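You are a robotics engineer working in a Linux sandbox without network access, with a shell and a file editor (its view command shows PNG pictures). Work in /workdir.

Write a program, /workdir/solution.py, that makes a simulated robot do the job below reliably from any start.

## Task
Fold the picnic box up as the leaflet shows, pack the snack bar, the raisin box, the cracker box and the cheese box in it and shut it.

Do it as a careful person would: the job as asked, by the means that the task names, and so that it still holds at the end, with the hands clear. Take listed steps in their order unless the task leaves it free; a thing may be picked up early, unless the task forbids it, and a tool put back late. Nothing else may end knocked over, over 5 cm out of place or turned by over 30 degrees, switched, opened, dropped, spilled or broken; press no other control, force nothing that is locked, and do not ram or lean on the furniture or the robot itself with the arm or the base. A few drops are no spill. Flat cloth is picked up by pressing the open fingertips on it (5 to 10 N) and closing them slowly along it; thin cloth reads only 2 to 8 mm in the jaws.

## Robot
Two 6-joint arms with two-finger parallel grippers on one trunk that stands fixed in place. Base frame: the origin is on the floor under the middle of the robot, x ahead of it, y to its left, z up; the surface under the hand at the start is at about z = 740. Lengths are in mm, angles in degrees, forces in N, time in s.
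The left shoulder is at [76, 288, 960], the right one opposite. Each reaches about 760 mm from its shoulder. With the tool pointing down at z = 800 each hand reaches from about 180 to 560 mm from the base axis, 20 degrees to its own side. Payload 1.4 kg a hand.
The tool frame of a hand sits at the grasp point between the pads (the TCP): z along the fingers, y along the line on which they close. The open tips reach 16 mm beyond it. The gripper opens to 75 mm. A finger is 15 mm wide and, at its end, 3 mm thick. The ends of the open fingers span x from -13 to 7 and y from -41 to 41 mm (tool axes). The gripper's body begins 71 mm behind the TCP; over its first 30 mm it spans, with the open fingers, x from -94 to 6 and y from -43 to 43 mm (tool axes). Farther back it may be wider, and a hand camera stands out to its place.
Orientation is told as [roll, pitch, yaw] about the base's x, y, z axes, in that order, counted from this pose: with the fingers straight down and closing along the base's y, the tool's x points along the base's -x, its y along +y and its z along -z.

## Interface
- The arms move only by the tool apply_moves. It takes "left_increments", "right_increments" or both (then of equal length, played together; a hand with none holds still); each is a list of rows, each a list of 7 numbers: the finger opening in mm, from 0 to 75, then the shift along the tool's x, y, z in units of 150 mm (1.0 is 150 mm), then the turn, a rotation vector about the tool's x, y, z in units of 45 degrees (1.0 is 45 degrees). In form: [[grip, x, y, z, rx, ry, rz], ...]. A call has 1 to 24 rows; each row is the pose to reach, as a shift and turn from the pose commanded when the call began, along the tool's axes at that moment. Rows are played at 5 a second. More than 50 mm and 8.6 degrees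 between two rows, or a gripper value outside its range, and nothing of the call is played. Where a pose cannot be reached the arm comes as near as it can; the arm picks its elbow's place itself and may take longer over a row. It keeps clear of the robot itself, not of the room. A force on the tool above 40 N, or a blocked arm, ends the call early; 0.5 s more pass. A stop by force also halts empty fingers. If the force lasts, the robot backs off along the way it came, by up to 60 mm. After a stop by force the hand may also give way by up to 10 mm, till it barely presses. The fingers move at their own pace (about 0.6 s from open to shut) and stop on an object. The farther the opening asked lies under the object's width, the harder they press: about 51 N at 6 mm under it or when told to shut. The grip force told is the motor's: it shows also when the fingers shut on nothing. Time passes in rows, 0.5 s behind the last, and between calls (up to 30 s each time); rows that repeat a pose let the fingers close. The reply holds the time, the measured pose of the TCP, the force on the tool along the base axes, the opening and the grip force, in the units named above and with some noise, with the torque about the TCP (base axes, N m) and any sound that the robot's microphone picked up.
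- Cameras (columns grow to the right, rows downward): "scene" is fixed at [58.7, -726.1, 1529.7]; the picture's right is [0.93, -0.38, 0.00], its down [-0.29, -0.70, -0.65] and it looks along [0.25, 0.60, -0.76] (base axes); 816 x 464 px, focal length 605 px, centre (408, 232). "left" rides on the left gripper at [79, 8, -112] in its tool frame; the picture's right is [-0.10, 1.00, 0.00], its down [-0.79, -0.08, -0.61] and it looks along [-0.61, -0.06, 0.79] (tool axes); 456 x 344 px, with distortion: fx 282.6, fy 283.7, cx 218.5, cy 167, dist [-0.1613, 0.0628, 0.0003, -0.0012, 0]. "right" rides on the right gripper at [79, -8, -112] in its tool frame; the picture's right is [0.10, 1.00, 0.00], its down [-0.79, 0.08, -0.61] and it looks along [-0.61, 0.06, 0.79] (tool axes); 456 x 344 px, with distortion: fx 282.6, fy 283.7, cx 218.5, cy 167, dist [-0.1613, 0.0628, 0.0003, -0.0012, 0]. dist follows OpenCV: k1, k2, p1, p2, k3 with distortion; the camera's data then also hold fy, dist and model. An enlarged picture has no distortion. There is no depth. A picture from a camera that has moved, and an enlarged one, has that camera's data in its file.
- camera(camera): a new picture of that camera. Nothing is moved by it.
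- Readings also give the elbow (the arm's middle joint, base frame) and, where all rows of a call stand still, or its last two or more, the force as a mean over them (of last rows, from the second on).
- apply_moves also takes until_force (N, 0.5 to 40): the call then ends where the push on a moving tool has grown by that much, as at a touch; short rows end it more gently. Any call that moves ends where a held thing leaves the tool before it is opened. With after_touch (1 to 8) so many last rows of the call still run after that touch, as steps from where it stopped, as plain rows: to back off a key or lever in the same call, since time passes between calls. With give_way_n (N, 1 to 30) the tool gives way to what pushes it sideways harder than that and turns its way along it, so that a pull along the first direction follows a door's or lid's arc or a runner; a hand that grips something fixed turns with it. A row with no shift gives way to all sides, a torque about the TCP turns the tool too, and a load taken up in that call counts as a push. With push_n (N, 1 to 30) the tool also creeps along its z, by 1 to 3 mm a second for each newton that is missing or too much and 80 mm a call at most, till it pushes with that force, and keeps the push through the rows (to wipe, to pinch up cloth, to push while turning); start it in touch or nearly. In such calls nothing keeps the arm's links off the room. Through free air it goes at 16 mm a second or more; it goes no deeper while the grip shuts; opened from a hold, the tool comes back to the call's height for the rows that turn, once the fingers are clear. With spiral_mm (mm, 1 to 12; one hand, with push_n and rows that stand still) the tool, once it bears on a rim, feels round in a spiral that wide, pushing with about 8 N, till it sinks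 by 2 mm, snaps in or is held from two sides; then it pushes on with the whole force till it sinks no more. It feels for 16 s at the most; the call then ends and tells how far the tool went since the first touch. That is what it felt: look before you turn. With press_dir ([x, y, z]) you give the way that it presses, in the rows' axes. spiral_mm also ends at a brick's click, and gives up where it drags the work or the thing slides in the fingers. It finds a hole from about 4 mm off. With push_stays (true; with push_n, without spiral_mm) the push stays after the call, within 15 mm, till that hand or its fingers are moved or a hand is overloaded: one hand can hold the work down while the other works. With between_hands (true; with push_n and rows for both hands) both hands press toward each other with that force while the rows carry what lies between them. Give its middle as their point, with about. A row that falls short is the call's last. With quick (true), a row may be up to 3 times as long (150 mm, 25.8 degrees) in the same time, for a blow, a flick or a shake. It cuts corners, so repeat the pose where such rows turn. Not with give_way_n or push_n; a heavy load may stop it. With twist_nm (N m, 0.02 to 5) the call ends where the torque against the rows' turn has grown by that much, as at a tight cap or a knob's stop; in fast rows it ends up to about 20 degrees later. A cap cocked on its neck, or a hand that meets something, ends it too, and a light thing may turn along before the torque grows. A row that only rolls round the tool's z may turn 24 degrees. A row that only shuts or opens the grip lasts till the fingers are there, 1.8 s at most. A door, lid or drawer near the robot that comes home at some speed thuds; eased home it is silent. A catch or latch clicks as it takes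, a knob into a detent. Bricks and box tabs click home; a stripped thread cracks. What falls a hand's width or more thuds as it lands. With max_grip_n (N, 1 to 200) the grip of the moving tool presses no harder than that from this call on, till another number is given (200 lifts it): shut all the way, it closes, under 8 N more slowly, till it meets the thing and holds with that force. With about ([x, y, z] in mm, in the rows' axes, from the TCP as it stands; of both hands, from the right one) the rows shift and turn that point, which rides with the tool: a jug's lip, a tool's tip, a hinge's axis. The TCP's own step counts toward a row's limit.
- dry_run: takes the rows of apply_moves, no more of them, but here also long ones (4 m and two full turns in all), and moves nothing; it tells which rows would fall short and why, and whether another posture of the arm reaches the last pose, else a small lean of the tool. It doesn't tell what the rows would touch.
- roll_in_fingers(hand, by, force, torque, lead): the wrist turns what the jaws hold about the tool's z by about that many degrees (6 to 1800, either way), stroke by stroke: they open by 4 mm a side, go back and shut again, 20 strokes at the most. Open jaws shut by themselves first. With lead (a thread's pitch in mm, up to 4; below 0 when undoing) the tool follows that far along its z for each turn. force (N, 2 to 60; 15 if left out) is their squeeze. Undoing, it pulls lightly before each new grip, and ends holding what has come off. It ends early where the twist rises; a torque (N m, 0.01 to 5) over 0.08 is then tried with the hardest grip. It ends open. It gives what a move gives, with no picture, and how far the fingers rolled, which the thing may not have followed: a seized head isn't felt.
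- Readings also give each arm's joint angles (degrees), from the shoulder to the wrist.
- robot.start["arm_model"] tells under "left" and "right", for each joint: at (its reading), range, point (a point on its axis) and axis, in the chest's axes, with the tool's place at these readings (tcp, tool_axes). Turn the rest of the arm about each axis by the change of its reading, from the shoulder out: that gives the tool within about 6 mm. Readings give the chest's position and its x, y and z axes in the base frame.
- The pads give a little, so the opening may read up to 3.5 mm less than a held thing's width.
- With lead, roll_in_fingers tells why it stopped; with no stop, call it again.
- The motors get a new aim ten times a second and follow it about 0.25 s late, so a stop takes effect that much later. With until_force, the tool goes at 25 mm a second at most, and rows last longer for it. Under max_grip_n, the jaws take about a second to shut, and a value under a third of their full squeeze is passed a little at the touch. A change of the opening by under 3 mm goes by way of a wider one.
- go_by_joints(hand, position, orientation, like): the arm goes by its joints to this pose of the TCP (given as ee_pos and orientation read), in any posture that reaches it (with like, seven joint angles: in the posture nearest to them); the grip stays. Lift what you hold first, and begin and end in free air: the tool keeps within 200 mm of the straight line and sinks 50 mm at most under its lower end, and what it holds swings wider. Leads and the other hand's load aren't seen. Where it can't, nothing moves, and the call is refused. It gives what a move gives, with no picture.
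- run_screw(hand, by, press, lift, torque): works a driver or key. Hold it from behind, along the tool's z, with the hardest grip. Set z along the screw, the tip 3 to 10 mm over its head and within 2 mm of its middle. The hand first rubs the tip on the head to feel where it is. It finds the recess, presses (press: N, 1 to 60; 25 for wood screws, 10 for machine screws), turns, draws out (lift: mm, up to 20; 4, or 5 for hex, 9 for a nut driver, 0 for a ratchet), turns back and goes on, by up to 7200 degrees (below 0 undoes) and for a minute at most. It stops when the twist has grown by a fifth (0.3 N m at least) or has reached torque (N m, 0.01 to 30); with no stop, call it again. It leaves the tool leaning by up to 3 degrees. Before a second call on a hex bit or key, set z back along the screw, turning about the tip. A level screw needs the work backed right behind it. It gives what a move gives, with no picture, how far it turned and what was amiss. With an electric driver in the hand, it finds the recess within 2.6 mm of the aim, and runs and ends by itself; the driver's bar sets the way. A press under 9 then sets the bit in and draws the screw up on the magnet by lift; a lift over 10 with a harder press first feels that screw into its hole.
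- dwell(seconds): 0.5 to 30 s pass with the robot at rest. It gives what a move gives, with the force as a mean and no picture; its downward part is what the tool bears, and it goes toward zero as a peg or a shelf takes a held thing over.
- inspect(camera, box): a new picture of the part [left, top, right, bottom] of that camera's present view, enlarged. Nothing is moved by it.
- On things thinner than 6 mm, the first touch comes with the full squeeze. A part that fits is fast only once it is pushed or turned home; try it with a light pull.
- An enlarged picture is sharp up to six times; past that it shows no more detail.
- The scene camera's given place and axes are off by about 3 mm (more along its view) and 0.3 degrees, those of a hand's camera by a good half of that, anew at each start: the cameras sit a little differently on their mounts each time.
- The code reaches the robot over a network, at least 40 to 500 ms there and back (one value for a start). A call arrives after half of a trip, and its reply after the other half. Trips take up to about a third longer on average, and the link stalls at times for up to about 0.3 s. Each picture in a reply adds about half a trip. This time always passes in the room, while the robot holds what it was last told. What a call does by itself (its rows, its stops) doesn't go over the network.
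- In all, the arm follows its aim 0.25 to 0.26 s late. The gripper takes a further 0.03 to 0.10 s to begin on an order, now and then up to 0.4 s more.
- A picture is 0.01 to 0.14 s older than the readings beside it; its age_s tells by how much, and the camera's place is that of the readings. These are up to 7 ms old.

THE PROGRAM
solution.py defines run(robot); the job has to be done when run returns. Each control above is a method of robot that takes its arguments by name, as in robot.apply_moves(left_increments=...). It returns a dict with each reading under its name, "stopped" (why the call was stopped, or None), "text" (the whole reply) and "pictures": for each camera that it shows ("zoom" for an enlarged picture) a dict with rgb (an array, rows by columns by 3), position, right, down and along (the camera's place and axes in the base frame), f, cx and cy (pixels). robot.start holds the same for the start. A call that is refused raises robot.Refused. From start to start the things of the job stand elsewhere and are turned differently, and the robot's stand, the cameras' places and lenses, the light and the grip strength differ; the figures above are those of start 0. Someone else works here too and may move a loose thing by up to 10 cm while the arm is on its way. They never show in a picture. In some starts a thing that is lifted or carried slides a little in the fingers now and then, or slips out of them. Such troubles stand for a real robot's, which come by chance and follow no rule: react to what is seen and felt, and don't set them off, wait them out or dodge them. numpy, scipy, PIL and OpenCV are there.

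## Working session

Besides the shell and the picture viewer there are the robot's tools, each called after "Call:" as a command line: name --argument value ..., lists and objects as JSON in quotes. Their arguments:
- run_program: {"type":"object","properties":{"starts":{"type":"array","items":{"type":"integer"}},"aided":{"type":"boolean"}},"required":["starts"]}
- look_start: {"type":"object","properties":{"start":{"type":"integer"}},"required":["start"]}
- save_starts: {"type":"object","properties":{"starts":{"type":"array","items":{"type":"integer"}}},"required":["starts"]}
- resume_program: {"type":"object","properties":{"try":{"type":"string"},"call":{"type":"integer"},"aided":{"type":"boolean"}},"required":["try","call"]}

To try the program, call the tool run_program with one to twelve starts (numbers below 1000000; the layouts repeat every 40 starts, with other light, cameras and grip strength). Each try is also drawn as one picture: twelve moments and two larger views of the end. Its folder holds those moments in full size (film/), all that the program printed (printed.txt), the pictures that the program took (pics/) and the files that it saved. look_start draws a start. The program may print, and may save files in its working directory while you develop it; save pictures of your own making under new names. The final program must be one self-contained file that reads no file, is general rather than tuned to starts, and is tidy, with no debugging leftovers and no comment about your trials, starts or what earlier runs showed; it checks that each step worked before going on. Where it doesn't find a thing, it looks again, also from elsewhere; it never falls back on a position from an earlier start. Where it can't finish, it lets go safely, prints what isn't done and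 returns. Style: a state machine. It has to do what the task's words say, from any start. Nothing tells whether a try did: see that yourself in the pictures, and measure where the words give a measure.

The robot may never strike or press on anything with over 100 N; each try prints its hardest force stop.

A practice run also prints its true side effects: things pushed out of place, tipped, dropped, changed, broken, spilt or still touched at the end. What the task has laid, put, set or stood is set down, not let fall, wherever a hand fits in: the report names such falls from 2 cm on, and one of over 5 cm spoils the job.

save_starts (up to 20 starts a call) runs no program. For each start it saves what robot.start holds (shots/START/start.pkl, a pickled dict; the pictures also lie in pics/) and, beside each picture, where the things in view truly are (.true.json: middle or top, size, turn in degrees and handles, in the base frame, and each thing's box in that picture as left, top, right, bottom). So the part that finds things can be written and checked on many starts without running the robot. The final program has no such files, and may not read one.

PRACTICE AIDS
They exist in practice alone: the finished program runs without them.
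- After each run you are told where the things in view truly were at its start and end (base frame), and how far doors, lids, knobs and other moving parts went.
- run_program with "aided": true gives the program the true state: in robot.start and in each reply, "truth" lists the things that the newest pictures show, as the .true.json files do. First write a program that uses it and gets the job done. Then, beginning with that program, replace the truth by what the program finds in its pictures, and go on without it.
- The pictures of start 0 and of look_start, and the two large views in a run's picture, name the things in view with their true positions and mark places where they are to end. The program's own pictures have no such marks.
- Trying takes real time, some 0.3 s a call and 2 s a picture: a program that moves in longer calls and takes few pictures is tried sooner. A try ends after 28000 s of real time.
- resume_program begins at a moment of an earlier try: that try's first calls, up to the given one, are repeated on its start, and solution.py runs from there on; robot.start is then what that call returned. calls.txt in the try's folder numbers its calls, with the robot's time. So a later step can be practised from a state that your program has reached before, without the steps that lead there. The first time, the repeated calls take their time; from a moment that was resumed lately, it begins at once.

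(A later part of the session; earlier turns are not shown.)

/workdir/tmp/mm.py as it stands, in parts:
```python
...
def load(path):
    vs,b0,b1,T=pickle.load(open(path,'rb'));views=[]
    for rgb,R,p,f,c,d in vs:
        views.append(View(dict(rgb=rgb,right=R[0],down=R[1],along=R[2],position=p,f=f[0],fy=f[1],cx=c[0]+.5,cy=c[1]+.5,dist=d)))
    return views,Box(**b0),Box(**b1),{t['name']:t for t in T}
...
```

```bash
cd /workdir && head -36 runs/049_start36/printed.txt | cut -c1-150; python3 - <<'EOF'
import pickle
L=pickle.load(open('/workdir/runs/049_start36/log.pkl','rb'))
ks=set()
for n,name,r,q in L: ks|=set(r)
print(ks)
EOF
ls runs/049_start36/pics | head -30
```

```text
== first_side 166 t 328.4
168 measure 34 est 407.6 -6.8 -2.7 {} sd [1.5, 1.2, 0.3] | 407 -2 -3 LFE88 fr84 LBE75 ba80 RFE89 RBE83
169 lifted tip [-21, -258, 8] d [1, 0, 1] a 0 F [-2, 1, 2] H -1 | 407 -3 -2 tilt 12 LFE88 fr72 LBE75 RFE89 ba80 RBE83
170 in tip [-19, -227, 19] d [3, -1, -3] a 1 F [2, -2, -1] H 0 | 407 2 -2 tilt 11 RI3 LFE88 RT3 fr74 RO6 LBE75 RFE89 RBE83 ba80
171 under tip [-20, -226, 26] d [2, -1, -2] a 0 F [2, -3, -3] H 17 | 410 -2 -2 RI6 LFE88 RT7 fr84 RO11 LBE75 RFE89 RBE83 ba80
171 follow [407.5, -4.8, -2.3] tip [-20, -226, 26] d [2, -1, -2] a 0 F [2, -3, -3] H 17 | 410 -2 -2 RI6 LFE88 RT7 fr84 RO11 LBE75 RFE89 RBE83 ba80
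173 half tip [-22, -173, 87] d [0, 3, 1] a 0 F [5, -3, -1] H 12 | 410 -2 -2 RI7 LFE88 RT8 fr84 RO51 RFE89 RBE83 LBE75 ba80
174 follow [407.8, -4.4, -2.3] tip [-23, -111, 109] d [-1, 1, -1] a 0 F [0, -2, 0] H 13 | 410 -2 -2 RI6 LFE88 RT7 fr84 RFE89 RO86 RBE89 LBE75 ba80
175 upright tip [-23, -111, 110] d [-1, 1, 1] a 0 F [3, 0, 1] H 13 | 410 -2 -2 RI6 LFE88 RT6 fr87 RFE89 RO87 RBE89 LBE75 ba80
== roll_side 175 t 343.4
176 roll 48 tip [-24, -93, 82] d [-2, 3, 1] a 0 F [0, 0, 3] H 13 | 410 -2 -2 RI13 RT34 LFE88 RFE90 RO90 fr87 RBE92 LBE75 ba80
177 roll 96 tip [-24, -87, 45] d [-2, -4, -3] a 0 F [-2, -1, 1] H 14 | 410 -2 -2 RFE90 RT76 RI21 RO90 LFE88 RBE96 fr88 LBE75 ba82
178 roll 144 tip [-23, -96, 30] d [-1, -2, -1] a 0 F [-4, -2, 1] H 14 | 411 -2 -2 RFE89 RI62 RO88 RT82 LFE88 RBE89 fr88 LBE75 ba84
179 squeezed 8.7 tip [-22, -106, 31] d [0, -1, 2] a 0 F [-2, -3, 1] H 14 | 411 -2 -1 RFE90 RI110 RO90 RT70 LFE88 RBE90 fr88 LBE75
180 squeezed 8.7 tip [-22, -106, 31] d [0, -1, 2] a 0 F [-1, -3, 1] H 12 | 411 -2 -1 RFE90 RI110 RO90 RT70 LFE88 RBE90 fr88 LBE75
181 seated 8.6 tip [-25, -110, 26] d [-3, -5, -3] a 1 F [-3, -2, 26] H 13 | 411 -2 -1 RFE90 RI110 RO90 RT70 LFE88 RBE90 fr87 LBE75
182 rolled tip [-23, -105, 98] d [-1, 1, -1] a 0 F [4, 2, -1] H 13 | 411 -2 -1 LFE88 RT69 fr88 RFE90 RI109 RO90 RBE90 LBE75
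== second_side 186 t 361.8
190 rim 2.5 tip [-68, -58, 38] d [0, 0, -1] a 0 F [0, 0, 13] H 0 | 411 -3 -2 RFE89 fr87 RI73 RO78 RT47 RBE88 ba85 LFE88
192 measure 24 est 411.8 -8.2 -1.3 {} sd [1.8, 1.0, 0.4] | 411 -3 -2 RFE89 fr87 RI73 RO78 RT47 RBE88 ba85 LFE88
193 lifted tip [-22, 259, 8] d [0, 1, 0] a 0 F [0, 0, 1] H -2 | 411 -6 -1 tilt 10 RFE89 fr78 RI64 RO51 RT45 RBE83 ba84 LFE88
194 in tip [-21, 228, 20] d [1, 2, -2] a 0 F [4, 3, -4] H 0 | 412 -6 -1 tilt 10 RFE89 fr77 LT2 RI64 RO51 LO5 RT45 RBE83 LFE88 LBE75
195 under tip [-21, 226, 27] d [1, 1, -1] a 0 F [1, 2, -2] H 12 | 413 -7 -1 LI5 RFE89 fr88 LT6 RI64 RO51 RT45 LO10 RBE83 LFE88 LBE75
195 follow [410.3, -9.6, -1.3] tip [-21, 226, 27] d [1, 1, -1] a 0 F [1, 2, -2] H 12 | 413 -7 -1 LI5 RFE89 fr88 LT6 RI64 RO51 RT45 LO10 RBE83 LFE88 LB
197 half tip [-22, 175, 88] d [0, 0, 1] a 0 F [3, 3, -1] H 12 | 413 -7 -1 LI8 RFE89 fr88 LT9 RI64 RO51 LO45 RT45 LFE88 RBE83 LBE77
198 follow [410.1, -9.9, -1.2] tip [-23, 113, 111] d [-1, 0, 1] a 0 F [1, 1, 0] H 11 | 413 -7 -1 LI6 RFE89 LT7 fr88 RI64 LFE89 LO82 RO51 RT45 LBE88
199 upright tip [-24, 112, 111] d [-2, -1, 1] a 0 F [1, 2, 0] H 15 | 413 -7 -1 LI6 RFE89 LT7 fr88 RI64 LFE89 LO82 RO51 RT45 LBE88
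== roll_side 199 t 381.5
200 roll 48 tip [-22, 94, 82] d [0, -2, 1] a 0 F [0, 0, 3] H 14 | 413 -7 -1 LT28 LI14 RFE89 LFE90 fr88 LO90 RI64 LBE92 RO51 RT45 RBE83
201 roll 96 tip [-23, 84, 47] d [-1, 0, 0] a 0 F [-2, 0, 4] H 14 | 413 -7 -1 LFE89 LT72 LI22 LO88 RFE89 fr88 LBE94 RI64 RO51 RT45 RBE83
202 roll 144 tip [-21, 91, 33] d [1, -2, 2] a 1 F [-3, 0, 2] H 14 | 413 -7 -1 LFE89 LI78 LO88 LT65 RFE89 fr88 LBE89 RI64 RO51 RT45 RBE83
203 squeezed 8.7 tip [-21, 102, 32] d [1, -3, 2] a 1 F [-4, 1, 0] H 15 | 413 -7 -1 LFE90 LI114 LO90 LT66 RFE89 fr88 LBE90 RI64 RO51 RT45 RBE83
204 squeezed 8.6 tip [-21, 102, 32] d [1, -3, 2] a 1 F [0, -2, 0] H 14 | 413 -7 -1 LFE90 LI115 LO90 LT65 RFE89 fr88 LBE90 RI64 RO51 RT45 RBE83
205 seated 8.6 tip [-25, 104, 27] d [-3, -1, -3] a 0 F [0, -1, 26] H 15 | 413 -7 -1 LFE90 LI115 LO90 LT65 RFE89 fr88 LBE90 RI64 RO51 RT45 RBE83
206 rolled tip [-24, 105, 99] d [-2, 0, -1] a 0 F [0, 0, -2] H 15 | 413 -7 -1 LI65 RFE89 fr88 LT36 LFE88 RI64 LO50 RO51 LBE82 RT45
213 measure 44 est 404.4 -7.4 -5.5 {} sd [0.6, 0.8, 0.2] | 416 -9 1 RI63 LI65 LT36 RT44 RFE89 LFE88 RO45 LO50 RBE83
{'left_joint angles', 'text', 'right_orientation', "left joints allow a turn about the tool's z of", 'chest position', 'right_mean force', "right joints allow a turn about the tool's z of", 'left_opening', 'taken', 'right_ee_pos', 'left_orientation', 'right_opening', 'stopped', 'left_finger_force', 'truth', 'right_wrist_force', 'left_elbow', 'right_wrist_torque', 'left_ee_pos', 'chest axes', 'right_elbow', 'time_s', 'right_finger_force', 'left_wrist_force', 'left_wrist_torque', 'left_mean force', 'right_joint angles'}
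209_right.json
209_right.png
225_right.json
225_right.png
235_left.json
235_left.png
251_left.json
251_left.png
256_left.json
256_left.png
257_right.json
257_right.png
260_scene.json
260_scene.png
```

```bash
cd /workdir; ls; wc -l base.py model.py geo.py view.py hand.py snack.py rig.py job.py dev.py mk.py
```

```text
mk.py
pics
runs
shots
solution.py
src
start0
tmp
  7 mk.py
  7 total
wc: model.py: No such file or directory
wc: geo.py: No such file or directory
wc: view.py: No such file or directory
wc: hand.py: No such file or directory
wc: snack.py: No such file or directory
wc: rig.py: No such file or directory
wc: job.py: No such file or directory
wc: dev.py: No such file or directory
```

```bash
cd /workdir; cat base.py model.py geo.py
```

```text
cat: base.py: No such file or directory
cat: model.py: No such file or directory
cat: geo.py: No such file or directory
```

```bash
cd /workdir; cat job.py
```

```text
cat: job.py: No such file or directory
```

```bash
cd /workdir/src; wc -l *.py; cat base.py model.py geo.py
```

```text
   89 base.py
   92 dev.py
   26 e1.py
   29 exp.py
   52 exp0.py
   50 geo.py
  140 hand.py
  555 job.py
  102 model.py
  174 rig.py
   34 snack.py
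  207 view.py
 1550 total
import re
from collections import namedtuple

import cv2
import numpy as np
from scipy.spatial.transform import Rotation as Rot

DOWN = np.diag([-1.0, 1.0, -1.0])
HANDS = ("left", "right")
EX, EY, EZ = np.eye(3)
Pose = namedtuple("Pose", "p R grip push", defaults=[np.zeros(3)])


class Trouble(Exception):
    """A step did not work out."""


def vec(*a):
    return np.array(a, float)


def cos(deg):
    return np.cos(np.radians(deg))


def sin(deg):
    return np.sin(np.radians(deg))


def unit(v):
    return np.asarray(v, float) / np.linalg.norm(v)


def rot(axis, deg):
    return cv2.Rodrigues(unit(axis) * np.radians(deg))[0]


def expm(w):
    return cv2.Rodrigues(np.asarray(w, float))[0]


def logm(R):
    return cv2.Rodrigues(R)[0].ravel()


def axes(z, x):
    """Tool axes with the fingers along z and the camera's side as near to x as can be."""
    z = unit(z)
    x = unit(x - z * (z @ np.asarray(x, float)))
    return np.column_stack([x, np.cross(z, x), z])


class Arm:
    """Kinematics of one arm, in the base frame."""

    def __init__(self, start, hand):
        m = start["arm_model"][hand]
        C, c = np.array(start["chest axes"]).T, np.array(start["chest position"])
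        use = [0, 1, 3, 4, 5, 6]
        self.q0 = np.array(m["at"])[use]
        self.lo, self.hi = (np.array(m["range"])[use] + (2, -2)).T
        self.point = np.array(m["point"])[use] @ C.T + c
        self.axis = np.array([unit(a) for a in np.array(m["axis"])[use] @ C.T])
        self.tcp = C @ m["tcp"] + c
        self.tool = Rot.from_matrix(C @ np.array(m["tool_axes"]).T).as_matrix()

    def chain(self, q):
        R, t, points, dirs = np.eye(3), np.zeros(3), [], []
        for p, a, d in zip(self.point, self.axis, np.radians(q - self.q0)):
            points.append(R @ p + t)
            dirs.append(R @ a)
            R = R @ expm(a * d)
            t = points[-1] - R @ p
        return R @ self.tcp + t, R @ self.tool, np.array(points), np.array(dirs)

    def solve(self, p, R, q=None):
        """Joint angles for a pose, and by how much they miss it (mm and degrees); at a joint's end the turn gives way."""
        q = self.q0.copy() if q is None else q.copy()
        for _ in range(40):
            p1, R1, points, dirs = self.chain(q)
            e = np.r_[p - p1, 40 * cv2.Rodrigues(R @ R1.T)[0].ravel()]
            J = np.vstack([np.cross(dirs, p1 - points).T, 40 * dirs.T])
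            d = np.linalg.solve(J.T @ J + 10 * np.eye(6), J.T @ e)
            J[:, ((q <= self.lo) & (d < 0)) | ((q >= self.hi) & (d > 0))] = 0
            d = np.degrees(np.linalg.solve(J.T @ J + 10 * np.eye(6), J.T @ e))
            if np.abs(d).max() < 0.01:
                break
            q = np.clip(q + d * min(1, 20 / np.abs(d).max()), self.lo, self.hi)
        return q, np.linalg.norm(e[:3]) + np.degrees(np.linalg.norm(e[3:]) / 40)


TABLE = 740.0
BOARD = 3.0


def blank():
    """The panels of the flat blank: name -> (parent, hinge point, outward direction, outline).

    The box frame has u from the front wall to the lid and v to the left, from the middle of the floor."""
    def both_ways(half):
        return half + [(u, -v) for u, v in half[::-1]]

    ear = [(70, 105), (127.2, 105), (124.6, 142), (111.4, 167.2), (70, 167.2)]
    wing = [(132, 96.5), (253.3, 96.5), (234, 151), (187, 151), (164, 138), (145, 123), (134.6, 108)]
    panels = {
        "floor": (None, (0, 0), (1, 0), both_ways([(-66.5, 108.2), (66.5, 108.2)])),
        "front": ("floor", (-66.5, 0), (-1, 0), both_ways([(-129, 105), (-66.5, 105)])),
        "back": ("floor", (66.5, 0), (1, 0), both_ways([(66.5, 105), (129.5, 105)])),
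        "lid": ("back", (129.5, 0), (1, 0), both_ways([(129.5, 96.5), (259, 96.5)])),
        "tuck": ("lid", (259, 0), (1, 0), both_ways([(259, 92.5), (297, 92.5), (307, 88), (314, 80), (316.4, 72)])),
    }
    for side, s in (("left", 1), ("right", -1)):
        for name, parent, v0, outline in (
            ("front ear", "front", 105, [(-u, v) for u, v in ear]),
            ("back ear", "back", 105, ear),
            ("wing", "lid", 96.5, wing),
            ("outer", "floor", 108.2, [(-68, 108.2), (68, 108.2), (68, 171.3), (-68, 171.3)]),
            ("top", side + " outer", 171.3, [(-63.5, 171.3), (63.5, 171.3), (63.5, 178.2), (-63.5, 178.2)]),
            ("inner", side + " top", 178.2, [(-63.4, 178.2), (63.4, 178.2), (60.7, 239), (-60.7, 239)]),
        ):
            panels[side + " " + name] = (parent, (0, s * v0), (0, s), [(u, s * v) for u, v in outline])
    out = {}
    for name, (parent, hinge, way, outline) in panels.items():
        outline = np.array(outline, float)
        if cv2.contourArea(outline.astype(np.float32), oriented=True) < 0:
            outline = outline[::-1]
        out[name] = (parent, vec(*hinge, BOARD / 2), vec(*way, 0), outline)
    return out


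PANELS = blank()
NAMES = list(PANELS)


def within(outline, uv, margin=0.0):
    """Which of these points lie in a convex outline, grown by the margin."""
    side = np.roll(outline, -1, 0) - outline
    normal = np.c_[side[:, 1], -side[:, 0]] / np.linalg.norm(side, axis=1)[:, None]
    return (uv @ normal.T - (outline * normal).sum(1) <= margin).all(1)


def cut_edges():
    """Points along the blank's cut edges: panel number, place and outward normal."""
    rows = []
    for i, name in enumerate(NAMES):
        outline = PANELS[name][3]
        for a, b in zip(outline, np.roll(outline, -1, 0)):
            n = max(1, round(np.linalg.norm(b - a) / 6))
            along = unit(b - a)
            rows += [(i, *(a + (b - a) * (k + 0.5) / n), along[1], -along[0]) for k in range(n)]
    rows = np.array(rows)
    u, v = np.abs(rows[:, 1:3]).T
    free = ~np.any([within(p[3], rows[:, 1:3] + 6 * rows[:, 3:5]) for p in PANELS.values()], 0)
    notch = (rows[:, 1] < -128) & (v < 13)
    tabs = (v > 238) & (u > 19) & (u < 51)
    rows = list(rows[free & ~notch & ~tabs])
    rows += [(NAMES.index("front"), -129 + 10 * np.cos(a), 10 * np.sin(a), -np.cos(a), -np.sin(a)) for a in (-1, -0.5, 0, 0.5, 1)]
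    rows = np.array(rows)
    return rows[:, 0].astype(int), rows[:, 1:3], rows[:, 3:5]


EDGE_PANEL, EDGE_AT, EDGE_NORMAL = cut_edges()


class Box:
    """Where the box stands and how far each crease is folded, in degrees."""

    def __init__(self, x, y, yaw, folds=None):
        self.x, self.y, self.yaw = x, y, yaw
        self.folds = dict(folds or {})

    def copy(self):
        return Box(self.x, self.y, self.yaw, self.folds)

    def way(self, u, v, z):
        return rot(EZ, self.yaw) @ vec(u, v, z)

    def at(self, u, v, z):
        return vec(self.x, self.y, TABLE) + self.way(u, v, z)

    def local(self, p):
        return (p - vec(self.x, self.y, TABLE)) @ rot(EZ, self.yaw)

    def frames(self):
        """For each panel the turn and shift that take its flat points to the base frame."""
        out = {None: (rot(EZ, self.yaw), vec(self.x, self.y, TABLE))}
        for name, (parent, hinge, way, _) in PANELS.items():
            R, t = out[parent]
            fold = expm(vec(way[1], -way[0], 0) * np.radians(self.folds.get(name, 0.0)))
            out[name] = (R @ fold, t + R @ (hinge - fold @ hinge))
        return np.array([out[n][0] for n in NAMES]), np.array([out[n][1] for n in NAMES])


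def hand_points(hand, grip):
    """Balls (x, y, z, radius) that cover a gripper, in its tool frame."""
    out = [(-43, 0, z, 31) for z in (-110, -135, -160)]
    out += [(79, 8 if hand == "left" else -8, -112, 20), (45, 0, -115, 8), (15, 0, -118, 8), (-80, 0, -100, 18)]
    out += [(x, y, -80, 11) for x in (-84, -55, -28, -3) for y in (-35, 0, 35)]
    for s in (-1, 1):
        for x, y, z, r in ((-1, 1, 13, 3), (0, 2, 2, 4), (-13, 2, 2, 4), (-2, 5, -15, 6), (-29, 5, -15, 6), (-4, 9, -35, 9),
                           (-25, 9, -35, 9), (-45, 9, -35, 9), (-7, 14, -58, 12), (-35, 14, -58, 12), (-62, 14, -58, 12), (-88, 14, -62, 11)):
            out.append((x, s * (y + grip / 2), z, r))
    return np.array(out, float)


def arm_balls(arm, q, hand, grip, load):
    """Balls (x, y, z, radius) that cover a whole arm at these joint angles, and the load in its fingers."""
    p, R, P, D = arm.chain(q)
    shoulder, elbow, wrist = P[1], P[2], P[3]
    along = unit(wrist - elbow)
    knee = elbow + 14 * along + 58 * np.cross(along, D[2])
    out = [np.r_[shoulder + (elbow - shoulder) * t, 36] for t in (0.2, 0.4, 0.6, 0.8)]
    out += [np.r_[elbow, 50], np.r_[knee, 45], np.r_[wrist, 44]]
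    out += [np.r_[knee + (wrist - knee) * t, 35] for t in (0.2, 0.4, 0.6, 0.8)]
    centre = p + R @ vec(-43, 0, -167)
    out += [np.r_[P[4] + unit(P[4] - centre) * d, 35] for d in (0, 25)] + [np.r_[(wrist + P[4]) / 2, 36]]
    h = np.vstack([hand_points(hand, grip), load])
    return np.vstack([out, np.column_stack([h[:, :3] @ R.T + p, h[:, 3]])])


def gap(a, b):
    return (np.linalg.norm(a[:, None, :3] - b[None, :, :3], axis=2) - a[:, None, 3] - b[None, :, 3]).min()


def stand_gap(balls):
    """Distance of these balls from the robot's own platform and mast."""
    d = np.maximum(np.abs(balls[:, :3] - vec(35, 0, 835)) - vec(120, 445, 27), 0)
    mast = np.hypot(balls[:, 0] + 40, balls[:, 1]) - 45
    return (np.minimum(np.linalg.norm(d, axis=1), mast) - balls[:, 3]).min()


def card_gaps(balls, box):
    """Distance of these balls from each panel."""
    out = []
    for R, t, name in zip(*box.frames(), NAMES):
        outline, c = PANELS[name][3], (balls[:, :3] - t) @ R
        side = np.roll(outline, -1, 0) - outline
        normal = np.c_[side[:, 1], -side[:, 0]] / np.linalg.norm(side, axis=1)[:, None]
        beside = np.maximum((c[:, :2] @ normal.T - (outline * normal).sum(1)).max(1), 0)
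        out.append((np.hypot(beside, np.maximum(np.abs(c[:, 2] - BOARD / 2) - BOARD / 2, 0)) - balls[:, 3]).min())
    return np.array(out)
```

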